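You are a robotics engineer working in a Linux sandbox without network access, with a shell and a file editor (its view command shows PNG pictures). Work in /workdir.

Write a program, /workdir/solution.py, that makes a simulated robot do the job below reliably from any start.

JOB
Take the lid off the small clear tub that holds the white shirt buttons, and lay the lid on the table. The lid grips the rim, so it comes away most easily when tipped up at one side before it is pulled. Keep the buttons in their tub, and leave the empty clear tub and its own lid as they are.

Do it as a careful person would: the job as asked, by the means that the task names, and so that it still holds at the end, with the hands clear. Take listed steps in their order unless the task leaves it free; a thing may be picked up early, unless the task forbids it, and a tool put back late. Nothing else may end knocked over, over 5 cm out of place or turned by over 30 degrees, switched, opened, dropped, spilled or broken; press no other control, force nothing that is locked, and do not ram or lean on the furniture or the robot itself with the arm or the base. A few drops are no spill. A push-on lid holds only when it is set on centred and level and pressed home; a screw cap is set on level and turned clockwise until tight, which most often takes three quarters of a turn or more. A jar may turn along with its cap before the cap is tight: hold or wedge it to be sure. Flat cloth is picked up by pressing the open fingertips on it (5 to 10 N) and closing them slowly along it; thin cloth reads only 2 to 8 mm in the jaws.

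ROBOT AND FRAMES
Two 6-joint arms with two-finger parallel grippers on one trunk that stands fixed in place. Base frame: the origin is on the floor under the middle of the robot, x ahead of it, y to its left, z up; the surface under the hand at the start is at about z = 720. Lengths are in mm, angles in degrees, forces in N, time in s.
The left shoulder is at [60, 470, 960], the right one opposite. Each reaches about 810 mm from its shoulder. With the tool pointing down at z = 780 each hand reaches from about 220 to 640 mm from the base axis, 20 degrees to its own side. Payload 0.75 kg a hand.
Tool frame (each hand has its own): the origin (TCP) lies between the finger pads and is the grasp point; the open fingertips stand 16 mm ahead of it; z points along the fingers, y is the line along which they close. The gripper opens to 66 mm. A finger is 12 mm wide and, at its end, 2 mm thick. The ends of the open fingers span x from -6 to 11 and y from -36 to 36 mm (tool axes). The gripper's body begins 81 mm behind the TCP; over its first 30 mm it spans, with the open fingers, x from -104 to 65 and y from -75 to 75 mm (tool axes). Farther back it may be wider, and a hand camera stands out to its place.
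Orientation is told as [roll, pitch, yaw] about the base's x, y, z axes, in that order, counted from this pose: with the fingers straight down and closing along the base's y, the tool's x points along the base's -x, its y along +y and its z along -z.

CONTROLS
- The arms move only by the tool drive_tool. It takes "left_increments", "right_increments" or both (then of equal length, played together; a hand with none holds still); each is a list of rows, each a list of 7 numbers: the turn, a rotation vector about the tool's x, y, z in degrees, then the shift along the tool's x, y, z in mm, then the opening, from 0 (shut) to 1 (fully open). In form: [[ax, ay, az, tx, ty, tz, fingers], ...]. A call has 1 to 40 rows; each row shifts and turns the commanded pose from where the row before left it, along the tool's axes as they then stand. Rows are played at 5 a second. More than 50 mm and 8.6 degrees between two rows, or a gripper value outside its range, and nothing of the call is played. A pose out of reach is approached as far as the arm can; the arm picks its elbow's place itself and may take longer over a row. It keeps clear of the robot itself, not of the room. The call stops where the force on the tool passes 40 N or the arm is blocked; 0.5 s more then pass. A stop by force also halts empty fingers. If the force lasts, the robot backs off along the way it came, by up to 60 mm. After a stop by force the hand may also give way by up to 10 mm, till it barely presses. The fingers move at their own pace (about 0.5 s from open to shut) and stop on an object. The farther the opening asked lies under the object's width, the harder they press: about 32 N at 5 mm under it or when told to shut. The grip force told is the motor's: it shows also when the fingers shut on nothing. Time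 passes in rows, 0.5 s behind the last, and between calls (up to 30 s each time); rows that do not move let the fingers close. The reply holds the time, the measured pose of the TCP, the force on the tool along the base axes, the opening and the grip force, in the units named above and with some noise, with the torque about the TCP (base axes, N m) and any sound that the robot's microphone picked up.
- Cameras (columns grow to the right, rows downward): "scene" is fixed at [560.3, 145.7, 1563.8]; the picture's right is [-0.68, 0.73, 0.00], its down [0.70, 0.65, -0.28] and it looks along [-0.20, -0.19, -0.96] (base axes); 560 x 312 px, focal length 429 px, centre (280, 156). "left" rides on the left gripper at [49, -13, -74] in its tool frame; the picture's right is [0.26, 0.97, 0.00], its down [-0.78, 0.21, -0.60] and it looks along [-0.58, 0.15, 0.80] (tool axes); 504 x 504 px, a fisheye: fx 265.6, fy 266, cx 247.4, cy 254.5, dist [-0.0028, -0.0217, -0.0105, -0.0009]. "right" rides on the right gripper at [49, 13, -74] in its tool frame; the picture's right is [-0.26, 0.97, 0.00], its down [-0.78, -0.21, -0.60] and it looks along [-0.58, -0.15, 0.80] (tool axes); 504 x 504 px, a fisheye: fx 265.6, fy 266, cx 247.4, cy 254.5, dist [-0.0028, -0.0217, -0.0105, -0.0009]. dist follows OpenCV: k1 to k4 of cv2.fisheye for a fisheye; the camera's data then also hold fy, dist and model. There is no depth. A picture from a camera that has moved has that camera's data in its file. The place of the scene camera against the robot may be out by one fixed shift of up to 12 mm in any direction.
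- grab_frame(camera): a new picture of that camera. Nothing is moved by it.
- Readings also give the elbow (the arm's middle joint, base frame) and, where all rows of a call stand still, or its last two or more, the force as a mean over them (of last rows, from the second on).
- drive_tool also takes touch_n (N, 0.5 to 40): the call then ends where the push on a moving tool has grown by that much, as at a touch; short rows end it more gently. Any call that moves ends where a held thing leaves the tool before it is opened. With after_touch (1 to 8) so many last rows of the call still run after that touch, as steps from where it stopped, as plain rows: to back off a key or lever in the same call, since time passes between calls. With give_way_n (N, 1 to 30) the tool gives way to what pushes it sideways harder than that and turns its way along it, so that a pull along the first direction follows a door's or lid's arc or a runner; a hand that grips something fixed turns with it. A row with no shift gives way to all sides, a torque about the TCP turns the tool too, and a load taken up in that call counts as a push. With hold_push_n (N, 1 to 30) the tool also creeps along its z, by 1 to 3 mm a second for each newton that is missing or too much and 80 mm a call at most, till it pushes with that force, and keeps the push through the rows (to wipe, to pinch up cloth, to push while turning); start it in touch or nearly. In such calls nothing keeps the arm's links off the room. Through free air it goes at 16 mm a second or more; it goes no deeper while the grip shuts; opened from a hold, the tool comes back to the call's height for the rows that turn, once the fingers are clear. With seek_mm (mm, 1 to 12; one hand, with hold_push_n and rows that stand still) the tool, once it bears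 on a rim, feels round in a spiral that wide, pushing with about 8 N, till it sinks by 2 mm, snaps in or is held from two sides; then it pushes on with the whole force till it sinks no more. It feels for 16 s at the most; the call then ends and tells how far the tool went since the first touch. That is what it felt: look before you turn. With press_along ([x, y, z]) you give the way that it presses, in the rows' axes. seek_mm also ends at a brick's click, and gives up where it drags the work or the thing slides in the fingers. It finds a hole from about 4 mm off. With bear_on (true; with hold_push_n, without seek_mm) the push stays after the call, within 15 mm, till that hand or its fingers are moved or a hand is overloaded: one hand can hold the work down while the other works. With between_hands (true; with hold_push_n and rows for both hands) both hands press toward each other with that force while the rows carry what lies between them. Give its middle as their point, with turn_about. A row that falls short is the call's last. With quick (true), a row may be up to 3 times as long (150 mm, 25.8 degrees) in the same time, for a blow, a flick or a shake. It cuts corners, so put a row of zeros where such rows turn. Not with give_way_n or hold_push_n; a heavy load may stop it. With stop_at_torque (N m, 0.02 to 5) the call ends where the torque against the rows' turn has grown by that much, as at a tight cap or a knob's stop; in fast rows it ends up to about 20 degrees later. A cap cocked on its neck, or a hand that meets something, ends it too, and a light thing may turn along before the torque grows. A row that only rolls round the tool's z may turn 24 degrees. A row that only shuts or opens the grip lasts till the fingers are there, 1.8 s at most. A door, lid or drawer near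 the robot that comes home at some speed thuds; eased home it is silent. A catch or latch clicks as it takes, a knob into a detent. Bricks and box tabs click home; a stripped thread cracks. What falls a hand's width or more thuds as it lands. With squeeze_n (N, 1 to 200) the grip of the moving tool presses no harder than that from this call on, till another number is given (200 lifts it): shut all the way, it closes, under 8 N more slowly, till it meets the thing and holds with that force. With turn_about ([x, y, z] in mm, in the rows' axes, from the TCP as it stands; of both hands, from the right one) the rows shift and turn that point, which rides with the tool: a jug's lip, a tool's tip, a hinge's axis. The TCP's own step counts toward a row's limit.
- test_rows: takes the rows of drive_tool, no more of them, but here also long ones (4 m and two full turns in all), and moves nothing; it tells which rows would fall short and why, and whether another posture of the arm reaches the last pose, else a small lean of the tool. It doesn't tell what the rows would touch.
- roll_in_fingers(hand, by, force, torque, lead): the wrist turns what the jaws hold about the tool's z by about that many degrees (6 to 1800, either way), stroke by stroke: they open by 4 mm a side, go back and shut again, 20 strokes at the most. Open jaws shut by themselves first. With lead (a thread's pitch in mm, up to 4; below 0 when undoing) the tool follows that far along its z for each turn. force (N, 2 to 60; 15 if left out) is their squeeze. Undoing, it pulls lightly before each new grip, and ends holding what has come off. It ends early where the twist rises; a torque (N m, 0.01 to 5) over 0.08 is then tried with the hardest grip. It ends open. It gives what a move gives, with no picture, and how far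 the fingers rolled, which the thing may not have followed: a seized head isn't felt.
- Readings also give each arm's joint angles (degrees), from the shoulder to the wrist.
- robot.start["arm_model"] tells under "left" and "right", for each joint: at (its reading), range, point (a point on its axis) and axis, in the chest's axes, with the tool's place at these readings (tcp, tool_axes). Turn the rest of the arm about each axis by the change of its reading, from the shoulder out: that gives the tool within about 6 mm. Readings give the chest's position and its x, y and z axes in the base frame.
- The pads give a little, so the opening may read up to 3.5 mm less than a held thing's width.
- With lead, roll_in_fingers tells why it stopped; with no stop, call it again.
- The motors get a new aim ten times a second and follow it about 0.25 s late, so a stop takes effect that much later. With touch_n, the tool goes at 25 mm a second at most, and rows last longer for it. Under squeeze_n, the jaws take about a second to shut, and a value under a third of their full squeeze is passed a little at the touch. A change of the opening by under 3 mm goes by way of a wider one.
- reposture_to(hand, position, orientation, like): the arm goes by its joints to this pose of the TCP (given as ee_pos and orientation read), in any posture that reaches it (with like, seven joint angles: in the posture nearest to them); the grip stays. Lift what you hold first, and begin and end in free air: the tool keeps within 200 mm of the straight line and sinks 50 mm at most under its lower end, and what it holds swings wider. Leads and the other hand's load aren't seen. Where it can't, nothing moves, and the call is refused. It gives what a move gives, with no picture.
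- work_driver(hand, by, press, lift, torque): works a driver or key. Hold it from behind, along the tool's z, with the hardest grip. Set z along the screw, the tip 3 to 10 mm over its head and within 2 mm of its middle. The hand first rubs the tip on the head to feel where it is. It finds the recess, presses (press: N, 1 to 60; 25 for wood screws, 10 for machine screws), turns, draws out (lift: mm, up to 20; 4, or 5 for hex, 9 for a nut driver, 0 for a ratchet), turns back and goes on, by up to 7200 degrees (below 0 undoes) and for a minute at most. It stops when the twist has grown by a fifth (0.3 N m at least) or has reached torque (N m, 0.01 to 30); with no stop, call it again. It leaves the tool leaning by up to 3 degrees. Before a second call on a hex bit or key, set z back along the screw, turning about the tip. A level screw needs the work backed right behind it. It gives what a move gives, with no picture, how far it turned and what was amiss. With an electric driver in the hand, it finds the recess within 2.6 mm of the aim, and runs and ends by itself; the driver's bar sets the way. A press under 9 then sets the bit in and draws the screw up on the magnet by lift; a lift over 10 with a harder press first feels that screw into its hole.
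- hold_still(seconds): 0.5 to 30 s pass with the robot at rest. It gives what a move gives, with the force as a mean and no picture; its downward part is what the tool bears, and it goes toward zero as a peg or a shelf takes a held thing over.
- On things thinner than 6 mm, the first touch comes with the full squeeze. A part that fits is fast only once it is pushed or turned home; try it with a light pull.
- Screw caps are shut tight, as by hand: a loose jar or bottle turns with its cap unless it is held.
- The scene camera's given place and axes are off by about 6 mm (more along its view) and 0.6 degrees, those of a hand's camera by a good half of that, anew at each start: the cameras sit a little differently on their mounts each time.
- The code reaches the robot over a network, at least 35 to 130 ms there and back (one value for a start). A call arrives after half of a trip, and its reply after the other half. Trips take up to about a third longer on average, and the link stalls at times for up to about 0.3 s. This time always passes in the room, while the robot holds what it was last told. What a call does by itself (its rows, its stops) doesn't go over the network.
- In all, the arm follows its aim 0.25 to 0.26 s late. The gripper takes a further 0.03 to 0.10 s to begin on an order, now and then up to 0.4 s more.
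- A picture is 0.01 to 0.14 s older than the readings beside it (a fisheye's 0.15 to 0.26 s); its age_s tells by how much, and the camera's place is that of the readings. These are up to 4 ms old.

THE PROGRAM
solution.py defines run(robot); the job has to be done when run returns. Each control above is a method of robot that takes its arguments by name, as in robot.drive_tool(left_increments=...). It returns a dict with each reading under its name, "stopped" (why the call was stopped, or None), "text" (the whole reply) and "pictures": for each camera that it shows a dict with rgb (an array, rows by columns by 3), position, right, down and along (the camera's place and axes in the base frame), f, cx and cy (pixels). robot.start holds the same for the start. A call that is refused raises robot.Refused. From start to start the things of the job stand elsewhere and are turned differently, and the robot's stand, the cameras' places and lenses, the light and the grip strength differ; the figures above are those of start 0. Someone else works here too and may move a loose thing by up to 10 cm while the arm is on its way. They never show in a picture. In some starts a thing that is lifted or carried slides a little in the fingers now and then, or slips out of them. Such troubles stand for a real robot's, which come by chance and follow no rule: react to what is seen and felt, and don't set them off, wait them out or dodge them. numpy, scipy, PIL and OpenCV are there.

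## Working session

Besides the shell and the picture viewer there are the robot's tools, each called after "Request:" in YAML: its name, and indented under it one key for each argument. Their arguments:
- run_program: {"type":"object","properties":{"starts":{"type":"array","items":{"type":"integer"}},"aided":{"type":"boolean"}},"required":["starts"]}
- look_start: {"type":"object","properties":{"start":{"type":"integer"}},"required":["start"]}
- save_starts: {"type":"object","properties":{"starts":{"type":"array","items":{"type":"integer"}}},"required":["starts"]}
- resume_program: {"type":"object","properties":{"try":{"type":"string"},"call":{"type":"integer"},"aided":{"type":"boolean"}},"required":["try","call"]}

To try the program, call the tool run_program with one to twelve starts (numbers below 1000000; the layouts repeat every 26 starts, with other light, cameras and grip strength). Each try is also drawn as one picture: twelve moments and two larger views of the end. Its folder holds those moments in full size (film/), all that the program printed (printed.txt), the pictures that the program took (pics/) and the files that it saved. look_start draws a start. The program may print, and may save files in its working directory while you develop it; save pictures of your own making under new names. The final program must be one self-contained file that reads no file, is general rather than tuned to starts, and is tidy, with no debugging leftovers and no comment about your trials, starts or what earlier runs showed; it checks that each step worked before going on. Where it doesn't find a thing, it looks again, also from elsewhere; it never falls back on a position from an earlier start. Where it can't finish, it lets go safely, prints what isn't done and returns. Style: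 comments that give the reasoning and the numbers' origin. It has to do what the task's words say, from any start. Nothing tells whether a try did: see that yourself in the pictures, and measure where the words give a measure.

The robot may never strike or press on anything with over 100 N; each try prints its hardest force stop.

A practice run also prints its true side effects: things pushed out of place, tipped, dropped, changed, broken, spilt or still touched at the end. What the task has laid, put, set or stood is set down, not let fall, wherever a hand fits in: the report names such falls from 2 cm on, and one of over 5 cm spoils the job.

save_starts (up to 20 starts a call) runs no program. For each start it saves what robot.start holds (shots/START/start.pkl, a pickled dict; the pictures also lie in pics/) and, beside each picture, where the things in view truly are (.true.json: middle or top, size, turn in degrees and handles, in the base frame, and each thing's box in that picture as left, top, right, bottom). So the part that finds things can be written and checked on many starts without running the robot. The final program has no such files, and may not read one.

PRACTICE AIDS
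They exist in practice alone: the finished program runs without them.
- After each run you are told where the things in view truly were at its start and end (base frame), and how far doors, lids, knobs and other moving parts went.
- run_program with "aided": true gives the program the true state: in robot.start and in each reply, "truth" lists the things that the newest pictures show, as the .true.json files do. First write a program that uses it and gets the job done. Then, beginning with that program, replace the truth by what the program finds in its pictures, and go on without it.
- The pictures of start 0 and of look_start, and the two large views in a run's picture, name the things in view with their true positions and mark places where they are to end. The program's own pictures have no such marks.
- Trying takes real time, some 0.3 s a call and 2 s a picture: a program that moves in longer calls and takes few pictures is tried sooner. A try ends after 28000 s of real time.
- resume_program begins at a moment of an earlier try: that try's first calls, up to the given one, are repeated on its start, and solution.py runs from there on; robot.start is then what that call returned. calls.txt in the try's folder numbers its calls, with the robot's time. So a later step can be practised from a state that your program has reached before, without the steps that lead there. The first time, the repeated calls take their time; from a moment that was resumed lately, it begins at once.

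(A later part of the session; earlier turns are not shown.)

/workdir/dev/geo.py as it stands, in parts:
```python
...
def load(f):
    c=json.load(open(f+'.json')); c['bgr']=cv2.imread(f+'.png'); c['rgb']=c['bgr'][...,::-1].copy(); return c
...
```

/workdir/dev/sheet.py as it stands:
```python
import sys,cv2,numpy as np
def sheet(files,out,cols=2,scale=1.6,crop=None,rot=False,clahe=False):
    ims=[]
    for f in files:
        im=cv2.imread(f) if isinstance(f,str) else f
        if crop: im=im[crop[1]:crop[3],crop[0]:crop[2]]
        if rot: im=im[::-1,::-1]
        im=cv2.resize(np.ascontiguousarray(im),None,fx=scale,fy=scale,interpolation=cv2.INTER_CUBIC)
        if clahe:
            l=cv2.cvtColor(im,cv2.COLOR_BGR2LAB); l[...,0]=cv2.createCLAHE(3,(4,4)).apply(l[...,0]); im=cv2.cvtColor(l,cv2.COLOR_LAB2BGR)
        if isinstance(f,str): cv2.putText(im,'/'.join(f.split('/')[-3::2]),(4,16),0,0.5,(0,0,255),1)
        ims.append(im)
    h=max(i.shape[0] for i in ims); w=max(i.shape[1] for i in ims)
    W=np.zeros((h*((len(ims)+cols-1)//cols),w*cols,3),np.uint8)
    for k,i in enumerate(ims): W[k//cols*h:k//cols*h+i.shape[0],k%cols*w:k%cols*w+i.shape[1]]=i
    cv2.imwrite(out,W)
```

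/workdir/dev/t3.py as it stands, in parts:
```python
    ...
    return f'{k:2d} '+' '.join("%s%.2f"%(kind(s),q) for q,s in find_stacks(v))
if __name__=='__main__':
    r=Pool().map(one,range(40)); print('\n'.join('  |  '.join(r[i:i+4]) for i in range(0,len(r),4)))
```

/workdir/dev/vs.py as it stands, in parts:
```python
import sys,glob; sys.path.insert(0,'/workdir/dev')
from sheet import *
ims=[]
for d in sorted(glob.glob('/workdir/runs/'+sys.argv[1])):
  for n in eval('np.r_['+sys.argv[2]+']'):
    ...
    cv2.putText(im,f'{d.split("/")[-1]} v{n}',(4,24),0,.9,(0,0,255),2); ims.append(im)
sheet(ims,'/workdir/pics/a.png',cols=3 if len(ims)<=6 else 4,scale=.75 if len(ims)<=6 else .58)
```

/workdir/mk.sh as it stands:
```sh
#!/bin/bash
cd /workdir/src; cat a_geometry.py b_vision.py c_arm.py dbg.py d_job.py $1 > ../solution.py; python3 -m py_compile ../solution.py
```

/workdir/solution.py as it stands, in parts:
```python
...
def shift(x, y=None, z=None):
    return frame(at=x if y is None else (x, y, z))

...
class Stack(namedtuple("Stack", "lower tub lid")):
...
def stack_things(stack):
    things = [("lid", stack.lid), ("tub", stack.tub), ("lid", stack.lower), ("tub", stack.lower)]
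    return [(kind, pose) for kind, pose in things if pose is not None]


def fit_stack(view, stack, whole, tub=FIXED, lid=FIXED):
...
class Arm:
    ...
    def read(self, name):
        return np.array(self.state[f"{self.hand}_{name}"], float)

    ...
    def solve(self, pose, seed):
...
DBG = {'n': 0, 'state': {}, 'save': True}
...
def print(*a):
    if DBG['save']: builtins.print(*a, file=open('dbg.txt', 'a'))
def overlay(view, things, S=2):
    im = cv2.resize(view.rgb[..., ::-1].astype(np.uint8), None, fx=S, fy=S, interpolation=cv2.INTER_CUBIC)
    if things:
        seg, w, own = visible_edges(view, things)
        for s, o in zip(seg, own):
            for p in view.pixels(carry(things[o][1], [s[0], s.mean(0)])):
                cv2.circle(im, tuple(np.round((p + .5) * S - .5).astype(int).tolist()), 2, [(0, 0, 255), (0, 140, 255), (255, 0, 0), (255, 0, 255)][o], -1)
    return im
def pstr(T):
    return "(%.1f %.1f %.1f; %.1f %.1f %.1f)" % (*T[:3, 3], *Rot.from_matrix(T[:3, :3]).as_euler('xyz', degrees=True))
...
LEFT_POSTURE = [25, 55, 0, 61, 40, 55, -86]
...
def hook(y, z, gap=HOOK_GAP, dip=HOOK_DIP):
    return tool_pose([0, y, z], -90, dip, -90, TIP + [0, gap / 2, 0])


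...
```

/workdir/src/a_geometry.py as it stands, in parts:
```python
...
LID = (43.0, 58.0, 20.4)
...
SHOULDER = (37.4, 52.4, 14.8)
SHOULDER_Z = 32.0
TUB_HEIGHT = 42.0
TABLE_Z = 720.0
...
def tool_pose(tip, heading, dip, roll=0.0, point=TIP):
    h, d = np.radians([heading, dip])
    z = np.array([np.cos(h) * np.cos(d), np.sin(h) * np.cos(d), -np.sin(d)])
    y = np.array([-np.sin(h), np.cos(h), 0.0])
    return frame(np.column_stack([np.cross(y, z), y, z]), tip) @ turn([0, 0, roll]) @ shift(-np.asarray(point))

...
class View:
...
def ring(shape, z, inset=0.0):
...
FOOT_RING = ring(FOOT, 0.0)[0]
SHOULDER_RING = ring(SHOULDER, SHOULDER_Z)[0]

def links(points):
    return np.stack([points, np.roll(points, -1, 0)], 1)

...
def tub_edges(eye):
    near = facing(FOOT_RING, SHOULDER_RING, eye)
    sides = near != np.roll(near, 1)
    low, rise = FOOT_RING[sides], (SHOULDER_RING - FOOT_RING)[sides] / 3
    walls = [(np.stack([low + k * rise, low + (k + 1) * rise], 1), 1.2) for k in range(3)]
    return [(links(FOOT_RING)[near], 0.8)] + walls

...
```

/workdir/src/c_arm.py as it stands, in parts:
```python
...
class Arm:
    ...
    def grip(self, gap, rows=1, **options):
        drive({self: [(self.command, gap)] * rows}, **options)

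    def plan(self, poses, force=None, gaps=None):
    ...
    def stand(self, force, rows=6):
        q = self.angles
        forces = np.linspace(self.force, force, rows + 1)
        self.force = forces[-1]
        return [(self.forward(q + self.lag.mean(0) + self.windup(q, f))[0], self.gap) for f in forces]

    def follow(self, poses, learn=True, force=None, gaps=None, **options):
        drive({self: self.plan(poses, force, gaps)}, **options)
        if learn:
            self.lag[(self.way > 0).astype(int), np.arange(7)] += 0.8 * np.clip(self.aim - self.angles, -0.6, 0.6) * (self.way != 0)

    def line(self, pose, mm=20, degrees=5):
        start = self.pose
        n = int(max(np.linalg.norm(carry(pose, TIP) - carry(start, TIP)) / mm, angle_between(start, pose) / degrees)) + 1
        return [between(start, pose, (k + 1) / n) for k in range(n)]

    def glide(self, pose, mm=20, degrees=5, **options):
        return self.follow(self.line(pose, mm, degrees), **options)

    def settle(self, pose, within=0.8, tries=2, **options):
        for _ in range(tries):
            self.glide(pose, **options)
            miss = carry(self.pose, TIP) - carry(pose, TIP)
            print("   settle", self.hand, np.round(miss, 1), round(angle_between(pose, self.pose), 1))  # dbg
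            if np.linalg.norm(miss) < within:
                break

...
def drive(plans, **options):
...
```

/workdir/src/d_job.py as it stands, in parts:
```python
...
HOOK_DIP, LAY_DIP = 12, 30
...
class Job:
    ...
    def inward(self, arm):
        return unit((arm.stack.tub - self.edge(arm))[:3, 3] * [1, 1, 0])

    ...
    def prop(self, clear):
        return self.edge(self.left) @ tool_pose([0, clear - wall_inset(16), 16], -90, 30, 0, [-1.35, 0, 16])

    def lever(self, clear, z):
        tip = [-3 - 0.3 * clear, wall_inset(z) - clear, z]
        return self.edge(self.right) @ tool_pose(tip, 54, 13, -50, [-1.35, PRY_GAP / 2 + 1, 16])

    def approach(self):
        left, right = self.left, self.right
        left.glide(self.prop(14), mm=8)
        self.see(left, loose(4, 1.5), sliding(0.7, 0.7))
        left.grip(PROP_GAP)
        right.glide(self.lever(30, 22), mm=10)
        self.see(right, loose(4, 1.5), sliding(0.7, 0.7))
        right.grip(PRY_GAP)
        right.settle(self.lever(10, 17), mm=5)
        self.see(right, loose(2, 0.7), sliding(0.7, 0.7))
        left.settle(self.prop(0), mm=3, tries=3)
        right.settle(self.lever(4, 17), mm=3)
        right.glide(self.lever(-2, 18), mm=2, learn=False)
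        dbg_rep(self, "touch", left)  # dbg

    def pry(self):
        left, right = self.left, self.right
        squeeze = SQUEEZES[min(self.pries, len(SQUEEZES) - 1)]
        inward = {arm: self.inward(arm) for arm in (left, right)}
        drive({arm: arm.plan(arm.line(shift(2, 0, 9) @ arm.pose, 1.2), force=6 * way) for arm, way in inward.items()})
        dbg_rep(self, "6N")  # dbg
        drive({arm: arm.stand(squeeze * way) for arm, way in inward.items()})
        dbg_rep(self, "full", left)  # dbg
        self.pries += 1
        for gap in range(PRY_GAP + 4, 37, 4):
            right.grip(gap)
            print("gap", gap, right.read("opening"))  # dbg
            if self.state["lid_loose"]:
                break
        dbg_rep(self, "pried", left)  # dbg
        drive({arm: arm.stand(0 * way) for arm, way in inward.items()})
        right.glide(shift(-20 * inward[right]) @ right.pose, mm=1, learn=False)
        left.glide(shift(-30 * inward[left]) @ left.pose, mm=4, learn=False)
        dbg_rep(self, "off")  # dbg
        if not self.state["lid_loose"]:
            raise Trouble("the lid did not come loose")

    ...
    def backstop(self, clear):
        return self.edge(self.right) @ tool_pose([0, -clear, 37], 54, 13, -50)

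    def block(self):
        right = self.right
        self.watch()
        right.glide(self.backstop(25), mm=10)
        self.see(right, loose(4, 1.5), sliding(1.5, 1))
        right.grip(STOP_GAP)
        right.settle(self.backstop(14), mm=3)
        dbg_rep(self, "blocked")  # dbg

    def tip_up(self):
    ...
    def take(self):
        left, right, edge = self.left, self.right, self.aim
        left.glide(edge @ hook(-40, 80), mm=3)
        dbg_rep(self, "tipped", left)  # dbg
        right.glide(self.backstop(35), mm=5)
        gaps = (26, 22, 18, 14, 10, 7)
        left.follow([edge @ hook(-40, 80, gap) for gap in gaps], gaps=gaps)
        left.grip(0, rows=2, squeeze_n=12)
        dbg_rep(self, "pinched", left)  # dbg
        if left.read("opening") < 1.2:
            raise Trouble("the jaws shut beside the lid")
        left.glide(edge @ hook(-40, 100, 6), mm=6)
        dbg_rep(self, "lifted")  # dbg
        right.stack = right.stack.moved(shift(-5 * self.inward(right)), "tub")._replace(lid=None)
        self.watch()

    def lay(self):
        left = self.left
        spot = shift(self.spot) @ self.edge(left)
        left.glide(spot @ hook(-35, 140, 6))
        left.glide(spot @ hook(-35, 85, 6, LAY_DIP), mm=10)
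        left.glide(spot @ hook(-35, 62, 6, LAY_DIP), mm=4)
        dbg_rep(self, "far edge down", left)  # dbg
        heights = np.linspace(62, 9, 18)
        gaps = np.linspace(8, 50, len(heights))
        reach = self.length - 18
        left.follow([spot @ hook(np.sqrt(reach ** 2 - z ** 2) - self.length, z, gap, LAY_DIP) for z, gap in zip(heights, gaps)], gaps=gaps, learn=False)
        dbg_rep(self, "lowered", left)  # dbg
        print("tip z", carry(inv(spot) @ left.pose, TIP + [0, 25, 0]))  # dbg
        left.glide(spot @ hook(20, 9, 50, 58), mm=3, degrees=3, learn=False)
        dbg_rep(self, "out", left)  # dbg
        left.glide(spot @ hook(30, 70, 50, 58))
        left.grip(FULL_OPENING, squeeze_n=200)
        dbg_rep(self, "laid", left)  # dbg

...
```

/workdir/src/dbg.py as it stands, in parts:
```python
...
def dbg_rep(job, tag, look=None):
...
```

```bash
cd /workdir && W=190 dev/pp '024_start4' touch; W=150 dev/pp '024_start[167]' touch | grep -v '^fit\|^\* \(6N\|off\|blocked\|lifted\|laid\|out\|far\)' | cut -c1-140
```

```text
== 024_start4
* touch 37.5 L [ 18.3 51.2 15.4 -15.7 51.2 15.4] F [-12. 4. 7.] g 34.0 0.1 R [ -1.7 -50. 17.5 3.2 -51.8 23.3] F [-13. -12. 9.] g 7.8 0.0
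 T: tub 560 78 782 y0 t0 | lid 560 78 801 y0 t0 | S 590 81 740 y-90 t0 | S lid 590 80 758 y-90 t0
* 6N 40.1 L [ 17.6 49.6 21.5 -16.4 49.8 21.7] F [ 7. 3. -10.] g 34.0 0.1 R [ -2.2 -48. 25.8 2.5 -49.7 31.3] F [ 11. 5. -12.] g 7.4 0.0
* full 42.1 L [ 16.9 49.2 21.6 -17.1 49.5 21.9] F [-3. 10. -2.] g 34.0 0.4 R [ -3.4 -46.1 28. 1.2 -47.8 33.5] F [ -6. -16. 2.] g 7.4 0.0
 T: tub 559 79 790 y-1 t2 | lid 559 80 809 y-1 t2 | S 590 81 740 y-90 t0 | S lid 590 80 758 y-90 t0
gap 12 11.8
gap 16 15.5
 >> heard: pop
gap 20 20.0
* pried 45.3 L [ 16.5 49.7 21.4 -17.5 50.1 21.5] F [-2. 10. -2.] g 34.0 0.6 R [ -5.5 -44.4 26.3 6.9 -49. 41.2] F [ -4. -14. 2.] g 20.0 0.1
 T: tub 558 80 789 y-1 t2 | lid 558 82 809 y1 t3 | S 590 81 740 y-90 t0 | S lid 590 80 758 y-90 t0
* off 55.1 L [ 15.7 80.9 21.6 -18.3 81.7 21.7] F [ 20. -5. -12.] g 34.0 0.1 R [ -4.1 -67. 26.3 8.5 -71.8 41.6] F [ 13. 11. -12.] g 20.4 0.0
fit12 q0.35 (571.2 61.0 769.3; 1.4 1.9 -3.9) in lo (2.2 -32.3 42.0; 0.0 0.0 88.0) lid (-0.9 -1.1 39.5; -0.1 -0.4 0.8)
 T: tub 559 78 782 y-1 t0 | lid 559 78 802 y1 t0 | S 590 81 740 y-90 t0 | S lid 590 80 758 y-90 t0
fit13 q0.37 (574.5 63.0 767.9; 2.1 1.2 -4.0) in lo (3.7 -34.1 42.0; 0.0 0.0 88.3) lid (-0.5 -1.3 39.8; -0.5 0.1 1.6)
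* blocked 68.0 L [ 15.7 81.3 25.1 -18.3 82.1 25. ] F [14. -4. -8.] g 34.0 0.1 R [ -6.9 -69. 32.4 0.7 -72. 41.5] F [4. 1. 4.] g 12.2 0.0
fit14 q0.47 (577.4 80.2 786.0; -5.0 2.6 1.5) in lo (3.2 -31.4 42.0; 0.0 0.0 89.3) lid (-0.4 -0.8 39.3; -0.0 -0.5 2.4)
fit15 q0.45 (580.2 83.2 783.5; -4.6 1.9 1.9) in lo (3.1 -30.3 42.0; 0.0 0.0 89.3) lid (-1.3 -0.2 40.2; -0.4 0.1 1.8)
* under 82.2 L [ 6.1 52.6 28.1 6.2 46.4 57.4] F [-19. 6. 10.] g 30.0 0.1 R [ -9.2 -69.5 27.4 -1.5 -72.4 36.5] F [-1. -1. 3.] g 12.2 0.1
* hooked 85.2 L [ 4.7 53.3 46.6 4.5 46.7 75.9] F [ 22. -6. -12.] g 30.0 0.0 R [ -9.4 -69.6 27.2 -1.8 -72.5 36.3] F [-0. -2. 4.] g 12.2 0.1
fit16 q0.46 (578.0 79.8 782.1; -4.6 1.6 1.5) in lo (4.6 -30.3 42.0; 0.0 0.0 88.5) lid (-0.5 -0.2 46.4; 6.1 0.2 1.5)
 T: tub 559 74 782 y-2 t0 | lid 559 74 806 y0 t6 | S 590 81 740 y-90 t0 | S lid 590 80 758 y-90 t0
fit17 q0.39 (577.5 82.3 789.6; 2.1 1.7 1.9) in lo (3.3 -30.8 49.1; 7.0 0.0 89.0) lid (0.2 0.9 38.3; -0.8 -0.0 1.2)
fit18 q0.33 (577.4 77.4 782.6; -4.5 1.6 0.9) in lo (7.4 -30.7 42.0; 0.0 0.0 88.8) lid (-0.5 -1.8 39.8; 0.5 0.1 0.9)
* tipped 91.8 L [ 6.7 22.2 79.1 6.9 15.8 108.4] F [ 1. 2. -8.] g 30.0 0.0 R [ -9.4 -69.8 26.1 -1.8 -72.6 35.1] F [-2. -0. 3.] g 12.2 0.1
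 T: tub 559 74 782 y-2 t0 | lid 560 53 820 y-2 t29 | S 590 81 740 y-90 t0 | S lid 590 80 758 y-90 t0
* pinched 97.5 L [ 9.4 21.8 87.1 9.4 21.8 87.1] F [-16. 4. 6.] g 0.0 6.5 R [ -7.7 -89.2 35.2 -0.1 -92.1 44.3] F [ 8. 6. -11.] g 12.2 0.1
 T: tub 560 75 782 y-2 t0 | lid 560 43 807 y-4 t15 | S 590 81 740 y-90 t0 | S lid 590 80 758 y-90 t0
TROUBLE the jaws shut beside the lid
fit21 q0.34 (565.5 39.6 776.9; -3.5 4.2 0.4) in lo (39.4 -31.1 42.0; 0.0 0.0 88.3) lid (-0.2 2.4 37.6; 0.5 -0.8 -0.4)
 T: tub 560 75 782 y-2 t0 | lid 560 43 800 y-2 t0 | S 590 81 740 y-90 t0 | S lid 590 81 758 y-90 t0
fit22 q0.35 (588.0 83.1 737.5; -5.1 -1.5 -87.8) in lo (-17.0 42.3 42.0; 0.0 0.0 -84.1) lid (-1.1 -0.9 37.1; -0.3 -0.6 -1.1)
fit23 q0.23 (593.2 85.8 738.4; -3.6 -0.4 -87.5) in lo (-15.3 42.7 42.0; 0.0 0.0 -83.9) lid (-0.9 -1.1 37.4; 0.5 -1.0 -1.0)
fit24 q0.13 (597.9 104.4 783.3; -3.1 3.2 -89.5) in lo (-15.3 42.4 42.0; 0.0 0.0 -84.2) lid (-0.2 -1.3 38.0; 2.4 0.3 -0.3)
fit25 q0.12 (590.0 94.0 788.4; -0.3 0.6 -88.7) in lo (-15.5 41.6 42.0; 0.0 0.0 -83.8) lid (-0.7 1.9 37.2; -1.0 -0.3 0.5)
TROUBLE the right camera does not show the tubs where they were
== 024_start1
* touch 38.7 L [ 20.5 54.3 14.7 -13.6 54. 14.5] F [-2. 2. 4.] g 34.1 0.4 R [ 1.5 -52.7 17.1 6.6 -54.7 23.2] F [-15. -16. 10.] g 8.3 0.1
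 T: tub 565 79 783 y2 t2 | lid 565 80 802 y2 t2 | S 590 81 741 y-90 t2 | S lid 590 81 759 y-90 t2
* full 43.1 L [ 20.1 55.5 20.8 -14.2 55.4 20.8] F [ 8. 8. -4.] g 34.3 0.8 R [ -2.2 -46. 29.2 2.6 -48. 34.9] F [ 3. -9. -3.] g 7.8 0.0
 T: tub 562 84 792 y-1 t5 | lid 562 85 811 y-1 t5 | S 589 81 740 y-91 t0 | S lid 589 81 758 y-91 t0
gap 12 11.2
gap 16 15.9
gap 20 19.2
gap 24 22.9
 >> heard: pop
gap 28 27.6
* pried 47.7 L [ 18.8 54.8 21. -15.5 55.1 20.9] F [ 5. 11. -2.] g 34.3 0.7 R [ -6.4 -45.2 22.3 10.7 -52.2 42.9] F [ 1. -13. -1.] g 27.6 0.1
 T: tub 560 84 790 y-2 t3 | lid 559 85 809 y-1 t3 | S 589 81 740 y-91 t0 | S lid 589 81 758 y-91 t0
 T: tub 559 81 782 y-1 t0 | lid 559 81 802 y1 t0 | S 589 81 740 y-91 t0 | S lid 589 81 758 y-91 t0
* under 85.5 L [ 8.9 51.3 28.6 9. 45.2 57.8] F [-20. 6. 9.] g 29.9 0.0 R [ -5.1 -66.2 34.5 2.5 -69.1 43.6] F [-4. -4. 3.] g 12.2 0.0
* hooked 88.4 L [ 2.8 51.6 49.2 2.9 45.3 78.4] F [ 20. -5. -12.] g 29.9 0.0 R [ -5. -66.4 33.9 2.6 -69.3 43. ] F [-5. -3. 4.] g 12.2 0.1
 T: tub 559 73 782 y-1 t0 | lid 557 73 807 y1 t6 | S 589 81 740 y-91 t0 | S lid 589 81 758 y-91 t0
* tipped 94.8 L [ 6.7 23.1 83.8 6.9 17.2 113.1] F [-3. 2. -8.] g 29.9 0.1 R [ -5.4 -66.9 32.5 2.2 -69.7 41.6] F [0. 0. 0.] g 12.2 0.1
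 T: tub 559 73 782 y-1 t0 | lid 558 63 827 y0 t28 | S 589 81 740 y-91 t0 | S lid 589 81 758 y-91 t0
* pinched 100.2 L [ 3.7 23.4 81.3 3.7 22.8 84.3] F [ 6. -2. 2.] g 3.1 13.3 R [ -6.6 -89.4 34. 1. -92.3 43.1] F [ 12. 10. -12.] g 12.2 0.0
 T: tub 559 73 782 y-1 t0 | lid 557 55 825 y1 t21 | S 589 81 740 y-91 t0 | S lid 589 81 758 y-91 t0
 T: tub 559 73 782 y-1 t0 | lid 553 55 842 y1 t22 | S 589 81 740 y-91 t0 | S lid 589 81 758 y-91 t0
 T: tub 559 73 782 y-1 t0 | lid 427 66 758 y0 t37 | S 589 81 740 y-91 t0 | S lid 589 81 758 y-91 t0
* lowered 118.0 L [-138. 43.9 -24.8 -137.9 17.1 22.4] F [-10. 7. 12.] g 54.3 0.1 R [-61.9 -99.9 37.3 -46.7 -81.5 98.8] F [ 4. 2. -7.] g 66.0
 T: tub 559 73 782 y-1 t0 | lid 427 75 729 y0 t5 | S 589 81 740 y-91 t0 | S lid 589 81 758 y-91 t0
tip z [ -0.5 -19.6 10.1]
 T: tub 559 73 782 y-1 t0 | lid 425 82 723 y2 t0 | S 589 81 740 y-91 t0 | S lid 589 81 758 y-91 t0
== 024_start6
* touch 37.6 L [ 19. 52.8 17.3 -15.1 52.5 17.4] F [10. 0. -8.] g 34.1 0.6 R [ 0.4 -52.6 16.5 5.7 -54.6 22.7] F [-14. -18. 9.] g 8.4 0.1
 T: tub 563 79 783 y0 t1 | lid 563 80 802 y0 t1 | S 590 80 740 y-90 t0 | S lid 590 80 758 y-90 t0
* full 42.1 L [ 19.8 51.1 31.5 -14.5 51. 31.9] F [ 1. 12. -1.] g 34.3 0.9 R [ 1.2 -50.5 26.8 6.1 -52.4 32.6] F [ -5. -17. 1.] g 7.9 0.1
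 T: tub 563 79 795 y0 t1 | lid 563 79 814 y0 t1 | S 590 80 740 y-90 t0 | S lid 590 80 758 y-90 t0
gap 12 11.4
gap 16 14.7
 >> heard: pop
gap 20 19.1
* pried 45.6 L [ 19.8 50.8 31.9 -14.7 50.9 32.1] F [ 1. 14. -0.] g 34.5 0.9 R [ -0.9 -50.1 23.5 10.9 -54.8 37.7] F [ 0. -12. -4.] g 19.1 0.1
 T: tub 562 79 793 y-1 t3 | lid 562 78 814 y0 t3 | S 590 80 740 y-90 t0 | S lid 590 80 758 y-90 t0
 T: tub 562 74 782 y-1 t0 | lid 562 74 802 y0 t0 | S 590 80 740 y-90 t0 | S lid 590 80 758 y-90 t0
* under 82.7 L [ 4.6 53.1 26.7 4.6 46.8 55.9] F [-20. 6. 9.] g 29.9 0.2 R [-10. -68.6 28.4 -2.2 -71.5 37.7] F [-1. -1. 4.] g 12.5 0.0
* hooked 85.8 L [ 4.2 51.9 48.2 4.3 45.6 77.4] F [ 21. -6. -12.] g 29.9 0.1 R [-10.3 -68.5 27.7 -2.5 -71.3 37. ] F [-1. -1. 4.] g 12.5 0.0
 T: tub 562 70 782 y-1 t0 | lid 562 69 808 y0 t8 | S 590 80 740 y-90 t0 | S lid 590 80 758 y-90 t0
* tipped 92.1 L [ 3.2 22.6 77.2 3.1 16.2 106.4] F [-2. 2. -8.] g 29.9 0.1 R [-10.6 -68.5 26.8 -2.8 -71.3 36.1] F [-2. -1. 4.] g 12.5 0.1
 T: tub 562 70 782 y-1 t0 | lid 561 55 820 y0 t26 | S 590 80 740 y-90 t0 | S lid 590 80 758 y-90 t0
* pinched 97.9 L [ 6.3 21.2 82.6 6.2 20.1 87.8] F [-1. 2. 3.] g 5.3 12.4 R [ -6.6 -89.5 35.5 1.3 -92.5 44.7] F [ 10. 9. -10.] g 12.5 0.0
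 T: tub 563 71 782 y-1 t0 | lid 563 50 822 y-2 t30 | S 590 80 740 y-90 t0 | S lid 590 80 758 y-90 t0
 T: tub 563 71 782 y-2 t0 | lid 560 53 838 y-2 t31 | S 590 80 740 y-90 t0 | S lid 590 80 758 y-90 t0
 T: tub 563 71 782 y-2 t0 | lid 423 64 758 y-2 t38 | S 590 80 740 y-90 t0 | S lid 590 80 758 y-90 t0
* lowered 115.1 L [-137. 47. -30.3 -137. 22.3 13.4] F [-8. 6. 7.] g 50.2 0.0 R [ -61.7 -101.2 37.2 -45.7 -82.9 98.6] F [ 6. 5. -7.] g 66.0 0
 T: tub 563 71 782 y-2 t0 | lid 422 72 732 y-1 t9 | S 590 80 740 y-90 t0 | S lid 590 80 758 y-90 t0
tip z [ -1.7 -19.8 10.4]
 T: tub 563 71 782 y-2 t0 | lid 423 96 723 y-1 t0 | S 590 80 740 y-90 t0 | S lid 590 80 758 y-90 t0
== 024_start7
* touch 40.1 L [ 19.4 52.8 18.3 -14.5 52.9 18.1] F [ 2. 0. -6.] g 33.9 0.0 R [ -1.6 -52.2 16.9 3.2 -54.1 22.8] F [-14. -12. 9.] g 7.8 0.0
 T: tub 562 29 783 y1 t1 | lid 562 29 801 y1 t1 | S 590 30 740 y-90 t0 | S lid 590 30 758 y-90 t0
* full 44.8 L [ 19.8 51.2 32.1 -14.4 51.6 31.9] F [-11. 14. 0.] g 34.2 0.6 R [ -4. -48. 26.1 0.7 -49.7 31.7] F [ -1. -10. -4.] g 7.5 0.0
 T: tub 561 29 794 y0 t2 | lid 561 29 812 y0 t2 | S 590 30 740 y-90 t0 | S lid 590 30 758 y-90 t0
gap 12 10.7
 >> heard: pop
gap 16 15.4
* pried 46.8 L [ 19.6 51. 32.4 -14.6 51.5 32.2] F [-8. 14. 1.] g 34.2 0.5 R [ -6. -47.6 23.6 3.6 -51.2 35.1] F [ -1. -12. -2.] g 15.4 0.1
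 T: tub 561 29 793 y-1 t3 | lid 560 28 813 y0 t3 | S 590 30 740 y-90 t0 | S lid 590 30 758 y-90 t0
 T: tub 560 24 782 y0 t0 | lid 560 23 802 y-1 t0 | S 590 30 740 y-90 t0 | S lid 590 30 758 y-90 t0
* under 86.0 L [ 4.3 53.2 28.4 4.2 47. 57.6] F [-21. 9. 10.] g 29.9 0.1 R [ -5.3 -66.2 35.4 1.9 -69. 44.1] F [-5. -3. 4.] g 11.6 0.0
* hooked 89.0 L [ 5.2 51.5 50.5 5.1 45.5 79.8] F [ 24. -8. -13.] g 29.9 0.1 R [ -5.3 -66.2 35.1 1.9 -69. 43.8] F [-5. -2. 4.] g 11.6 0.2
 T: tub 561 21 782 y0 t0 | lid 561 20 808 y-1 t8 | S 590 30 740 y-90 t0 | S lid 590 30 758 y-90 t0
* tipped 95.0 L [ 3.3 22.7 77.9 3.8 16.8 107.2] F [-4. 2. -7.] g 29.9 0.2 R [ -5.1 -66.2 34.7 2.1 -69. 43.4] F [-4. -2. 4.] g 11.6 0.0
 T: tub 560 21 782 y0 t0 | lid 560 10 822 y0 t26 | S 590 30 740 y-90 t0 | S lid 590 30 758 y-90 t0
* pinched 100.8 L [ 4.1 21.4 80. 4.2 20.6 84. ] F [-22. 9. 8.] g 4.1 13.2 R [ -7.5 -90.4 33.3 -0.2 -93.1 41.9] F [ 10. 8. -12.] g 11.6 0.0
 T: tub 561 21 782 y0 t0 | lid 561 2 821 y0 t26 | S 590 30 740 y-90 t0 | S lid 590 30 758 y-90 t0
 T: tub 561 21 782 y0 t0 | lid 560 1 842 y0 t26 | S 590 30 740 y-90 t0 | S lid 590 30 758 y-90 t0
 T: tub 561 21 782 y0 t0 | lid 426 15 757 y0 t36 | S 590 30 740 y-90 t0 | S lid 590 30 758 y-90 t0
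* lowered 119.5 L [-135.9 43.4 -31.2 -135.9 18.7 11.7] F [-8. 7. 7.] g 49.6 0.1 R [ -61. -104.9 41.7 -46.1 -85.2 102.7] F [ 6. 3. -8.] g 65.
 T: tub 561 21 782 y0 t0 | lid 425 23 729 y1 t5 | S 590 30 740 y-90 t0 | S lid 590 30 758 y-90 t0
tip z [ -0.1 -19. 8.1]
 T: tub 561 21 782 y0 t0 | lid 423 39 723 y2 t0 | S 590 30 740 y-90 t0 | S lid 590 30 758 y-90 t0
```

```bash
cd /workdir && cat > /tmp/ik.py <<'E'
import sys,pickle; sys.path.insert(0,'/workdir')
from solution import *
import builtins
st=pickle.load(open('shots/0/start.pkl','rb'))
a=Arm(None,'left',dict(st))
builtins.print(a.limits.T)
for y in (29,79):
  for dip in (12,8,4,0,-4):
    q,m=a.solve(shift(560,y+58,762)@hook(-42,68,dip=dip),LEFT_POSTURE); builtins.print(y,dip,q,round(m,1))
E
python3 /tmp/ik.py; grep -h 'fit1[678]\|fit19\|hooked' runs/024_start[167]/dbg.txt | cut -c1-12,60-200
```

```text
[[-175. -104.    0.    2. -175. -105. -175.]
 [ 175.   70.    0.  178.  175.  126.  175.]]
29 12 [ 23.3  62.3   0.   59.4  91.6  64.  -29.6] 0.0
29 8 [ 23.   63.9   0.   59.1  95.8  66.5 -32.6] 0.0
29 4 [ 22.7  65.8   0.   58.4  99.8  69.1 -35.2] 0.0
29 0 [ 22.5  67.9   0.   57.3 103.4  71.8 -37.4] 0.0
29 -4 [ 22.5  70.    0.   55.7 106.9  74.5 -39.1] 1.8
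79 12 [ 18.3  58.7   0.   67.   90.7  68.2 -34. ] 0.0
79 8 [ 18.   60.5   0.   66.6  94.4  70.9 -36.6] 0.0
79 4 [ 17.7  62.4   0.   65.8  98.   73.7 -38.9] 0.0
79 0 [ 17.5  64.5   0.   64.8 101.3  76.6 -40.7] 0.0
79 -4 [ 17.5  66.8   0.   63.4 104.5  79.4 -42.2] 0.0
* hooked 88.. -12.] g 29.9 0.0 R [ -5.  -66.4  33.9   2.6 -69.3  43. ] F [-5. -3.  4.] g 12.2 0.1
fit16 q0.44 9.4 42.0; 0.0 0.0 90.3) lid (-2.1 3.0 46.7; 6.0 0.9 0.7)
fit17 q0.41 3.2 48.7; 7.0 -0.0 90.4) lid (0.8 3.1 39.8; -0.6 0.4 0.8)
fit18 q0.32 31.3 42.0; 0.0 0.0 89.5) lid (0.3 1.3 41.7; 0.5 0.7 0.8)
* hooked 85.. -12.] g 29.9 0.1 R [-10.3 -68.5  27.7  -2.5 -71.3  37. ] F [-1. -1.  4.] g 12.5 0.0
fit16 q0.46 -26.8 42.0; 0.0 0.0 89.1) lid (-1.1 0.0 45.2; 7.7 -0.2 0.9)
fit17 q0.44 .4 49.0; 7.0 -0.1 90.1) lid (0.2 0.5 38.7; 1.2 -0.3 -0.2)
fit18 q0.34 7.7 42.0; 0.0 0.0 89.9) lid (-0.6 -1.8 41.3; 2.4 0.4 -0.2)
* hooked 89.. -13.] g 29.9 0.1 R [ -5.3 -66.2  35.1   1.9 -69.   43.8] F [-5. -2.  4.] g 11.6 0.2
fit16 q0.44 9.2 42.0; 0.0 0.0 90.2) lid (0.1 -0.9 46.2; 7.4 0.1 -1.4)
fit17 q0.42 0.9 49.4; 7.0 -0.0 90.6) lid (2.1 -1.6 39.6; 0.7 0.0 -1.1)
fit18 q0.36 9.1 42.0; 0.0 0.0 90.3) lid (0.6 -1.5 40.0; 0.7 -0.1 -1.7)
```

```bash
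cd /workdir && python3 - <<'E'
s=open('/workdir/src/a_geometry.py').read()
s=s.replace("SHOULDER_RING = ring(SHOULDER, SHOULDER_Z)[0]\n","SHOULDER_RING = ring(SHOULDER, SHOULDER_Z)[0]\nRIM_RING = ring(LID, RIM_Z, inset=3.0)[0]\n").replace("SHOULDER_Z = 32.0\n","SHOULDER_Z, RIM_Z = 32.0, 40.0\n")
s=s.replace("return [(links(FOOT_RING)[near], 0.8)] + walls","return [(links(FOOT_RING)[near], 0.8), (links(RIM_RING), 1.0)] + walls")
open('/workdir/src/a_geometry.py','w').write(s)
E
./mk.sh; cat > dev/refit.py <<'E'
import sys,pickle,glob,builtins; sys.path.insert(0,'/workdir'); sys.path.insert(0,'/workdir/dev')
import solution as S
from solution import *
from sheet import sheet
print=builtins.print
S.DBG['save']=False
def load(f):
    d=pickle.load(open(f,'rb'))
    v=View(dict(d['lens'],rgb=cv2.imdecode(np.frombuffer(d['png'],np.uint8),1)))
    v.pose=np.array(d['pose']); v.usable=cv2.imdecode(np.frombuffer(d['usable'],np.uint8),0).astype(np.float32)
    st=lambda k:Stack(*[p if p is None else np.array(p) for p in d[k]])
    return v,st('stack'),st('new'),d
if __name__=='__main__':
    ims=[]
    for r in sorted(glob.glob('/workdir/runs/'+sys.argv[1])):
        for n in eval('np.r_['+sys.argv[2]+']'):
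            v,s,new,d=load(f'{r}/f{n:02d}.pkl')
            q,o=fit_stack(v,s,*d['spreads'])
            print(r[-10:],n,'%.2f -> %.2f'%(d['q'],q),pstr(o.tub))
            im=overlay(v,stack_things(o))[100:760,170:830].copy(); cv2.putText(im,f'{r[-10:]} {n}',(4,24),0,.9,(0,0,255),2); ims.append(im)
    sheet(ims[:6],'/workdir/pics/a.png',cols=3,scale=.75)
E
python3 dev/refit.py '024_*' 16:19
```

```text
024_start1 16 0.44 -> 0.42 (548.9 64.1 746.1; 3.2 -2.6 -3.5)
024_start1 17 0.41 -> 0.40 (547.6 69.4 753.0; 10.0 -3.2 -1.8)
024_start1 18 0.32 -> 0.33 (548.9 65.2 747.3; 3.4 -2.9 -3.6)
024_start4 16 0.46 -> 0.45 (577.9 78.3 783.1; -5.1 2.1 1.8)
024_start4 17 0.39 -> 0.42 (577.2 83.9 790.1; 2.3 1.7 1.9)
024_start4 18 0.33 -> 0.34 (576.8 72.7 780.7; -3.8 1.8 0.7)
024_start6 16 0.46 -> 0.45 (565.3 69.3 763.2; -1.0 -0.7 0.4)
024_start6 17 0.44 -> 0.43 (564.4 73.8 769.7; 6.6 -1.1 0.4)
024_start6 18 0.34 -> 0.34 (565.2 69.6 762.9; 0.3 -0.7 -0.9)
024_start7 16 0.44 -> 0.43 (550.5 17.6 750.8; 2.5 -1.3 -2.1)
024_start7 17 0.42 -> 0.39 (549.6 21.2 758.3; 9.1 -1.0 -1.7)
024_start7 18 0.36 -> 0.37 (549.9 16.3 751.2; 2.6 -1.2 -2.6)
```

View /workdir/pics/a.png

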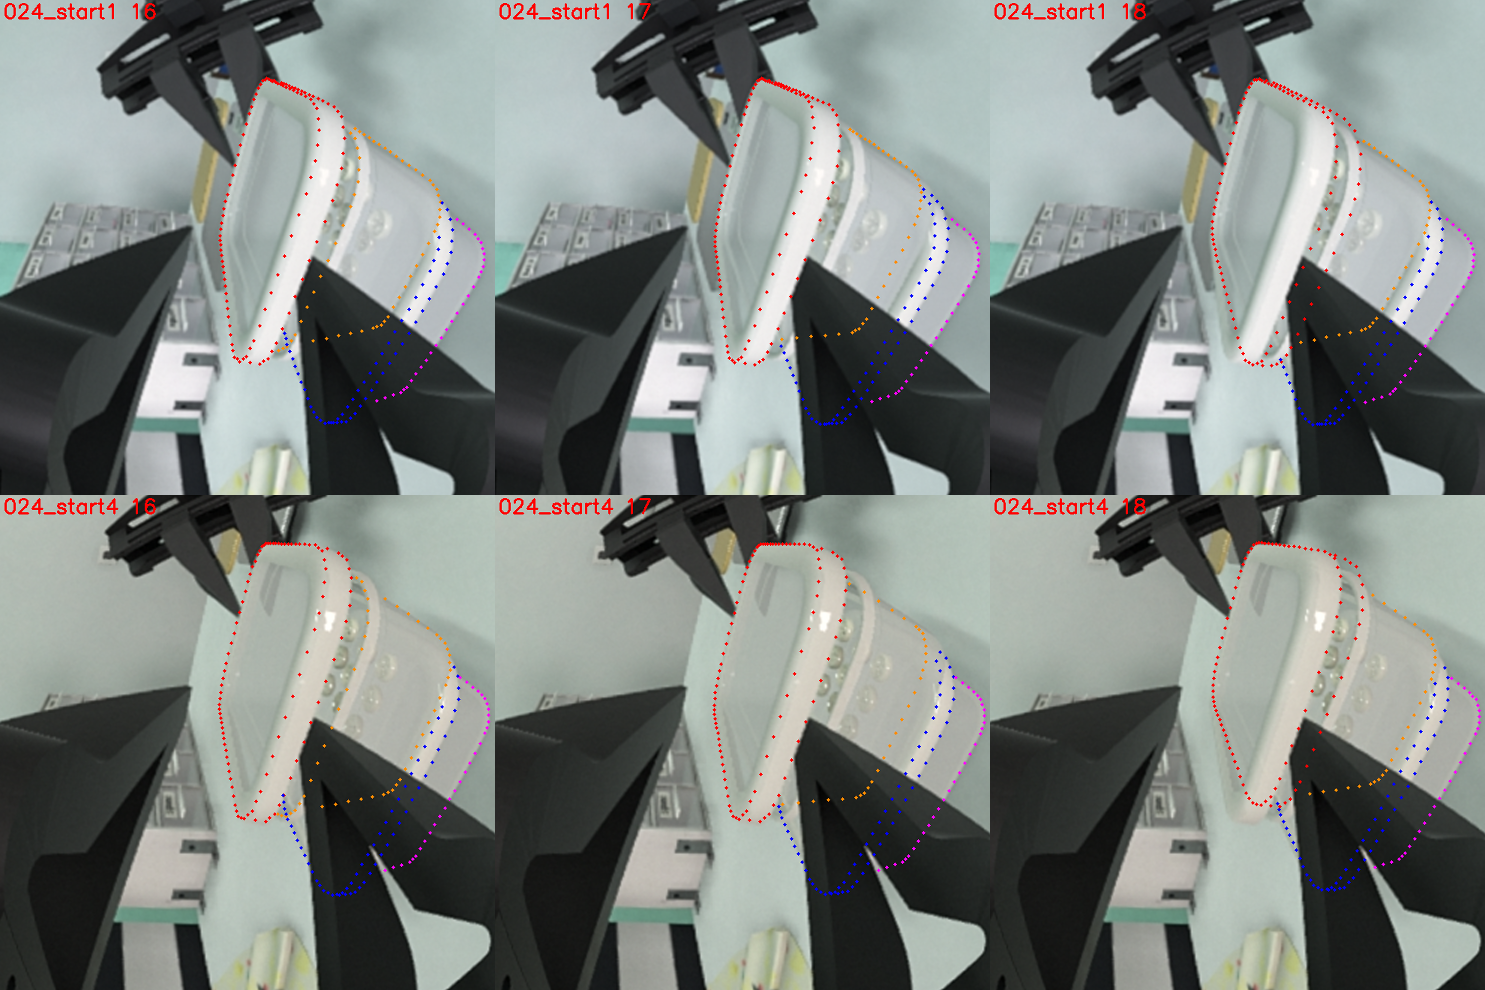

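```bash
cd /workdir && python3 - <<'E'
s=open('/workdir/src/d_job.py').read()
def rep(a,b):
    global s
    assert a in s, a
    s=s.replace(a,b)
rep('''        left.settle(self.prop(0), mm=3, tries=3)
        right.settle(self.lever(4, 17), mm=3)
        right.glide(self.lever(-2, 18), mm=2, learn=False)
''','''        left.settle(self.prop(2.5), mm=3, tries=3)
        left.rest_there()
        right.settle(self.lever(2.5, 17), mm=3)
''')
rep('''        drive({arm: arm.plan(arm.line(shift(2, 0, 9) @ arm.pose, 1.2), force=6 * way) for arm, way in inward.items()})
        dbg_rep(self, "6N")  # dbg
''','''        starts = {arm: arm.pose for arm in inward}
        for height, force in ((4, 5), (11, 8)):
            drive({arm: arm.plan(arm.line(shift(1, 0, max(1, height + (starts[arm] - arm.pose)[2, 3])) @ arm.pose, 1.2), force=force * way) for arm, way in inward.items()})
            dbg_rep(self, f"{force}N", left)  # dbg
''')
rep("tool_pose([0, -clear, 37], 54, 13, -50)","tool_pose([3, -clear, 39], 54, 13, -50)")
rep('''        right.settle(self.backstop(14), mm=3)
''','''        right.settle(self.backstop(14), mm=3)
        right.rest_there()
''')
a=s.index('        left.glide(edge @ hook(-40, 80), mm=3)'); b=s.index('        dbg_rep(self, "pinched"')
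s=s[:a]+'''        left.glide(edge @ hook(-42, 69, dip=8), mm=3)
        dbg_rep(self, "tipped", left)  # dbg
        gaps = (26, 22, 18, 14, 11)
        left.follow([edge @ hook(-42, 69, gap, 8) for gap in gaps], gaps=gaps)
        dbg_rep(self, "narrow", left)  # dbg
        drive({left: [(left.command, 11), (left.command, 0)], right: right.plan(right.line(self.backstop(35), 5))}, squeeze_n=12)
        left.grip(0)
'''+s[b:]
rep("left.glide(edge @ hook(-40, 100, 6), mm=6)","left.glide(edge @ hook(-42, 95, 6, 8), mm=6)")
rep("reach = self.length - 18","reach = self.length - 24")
rep("62, 6, LAY_DIP","58, 6, LAY_DIP"); rep("linspace(62, 9","linspace(58, 9")
s=s.replace("hook(-35,","hook(-44,")
open('/workdir/src/d_job.py','w').write(s)
s=open('/workdir/src/c_arm.py').read()
rep('''    def follow(self''','''    def rest_there(self):
        drive({self: self.stand(self.force, rows=1)})

    def follow(self''')
open('/workdir/src/c_arm.py','w').write(s)
E
./mk.sh
```

```text
(no output)
```

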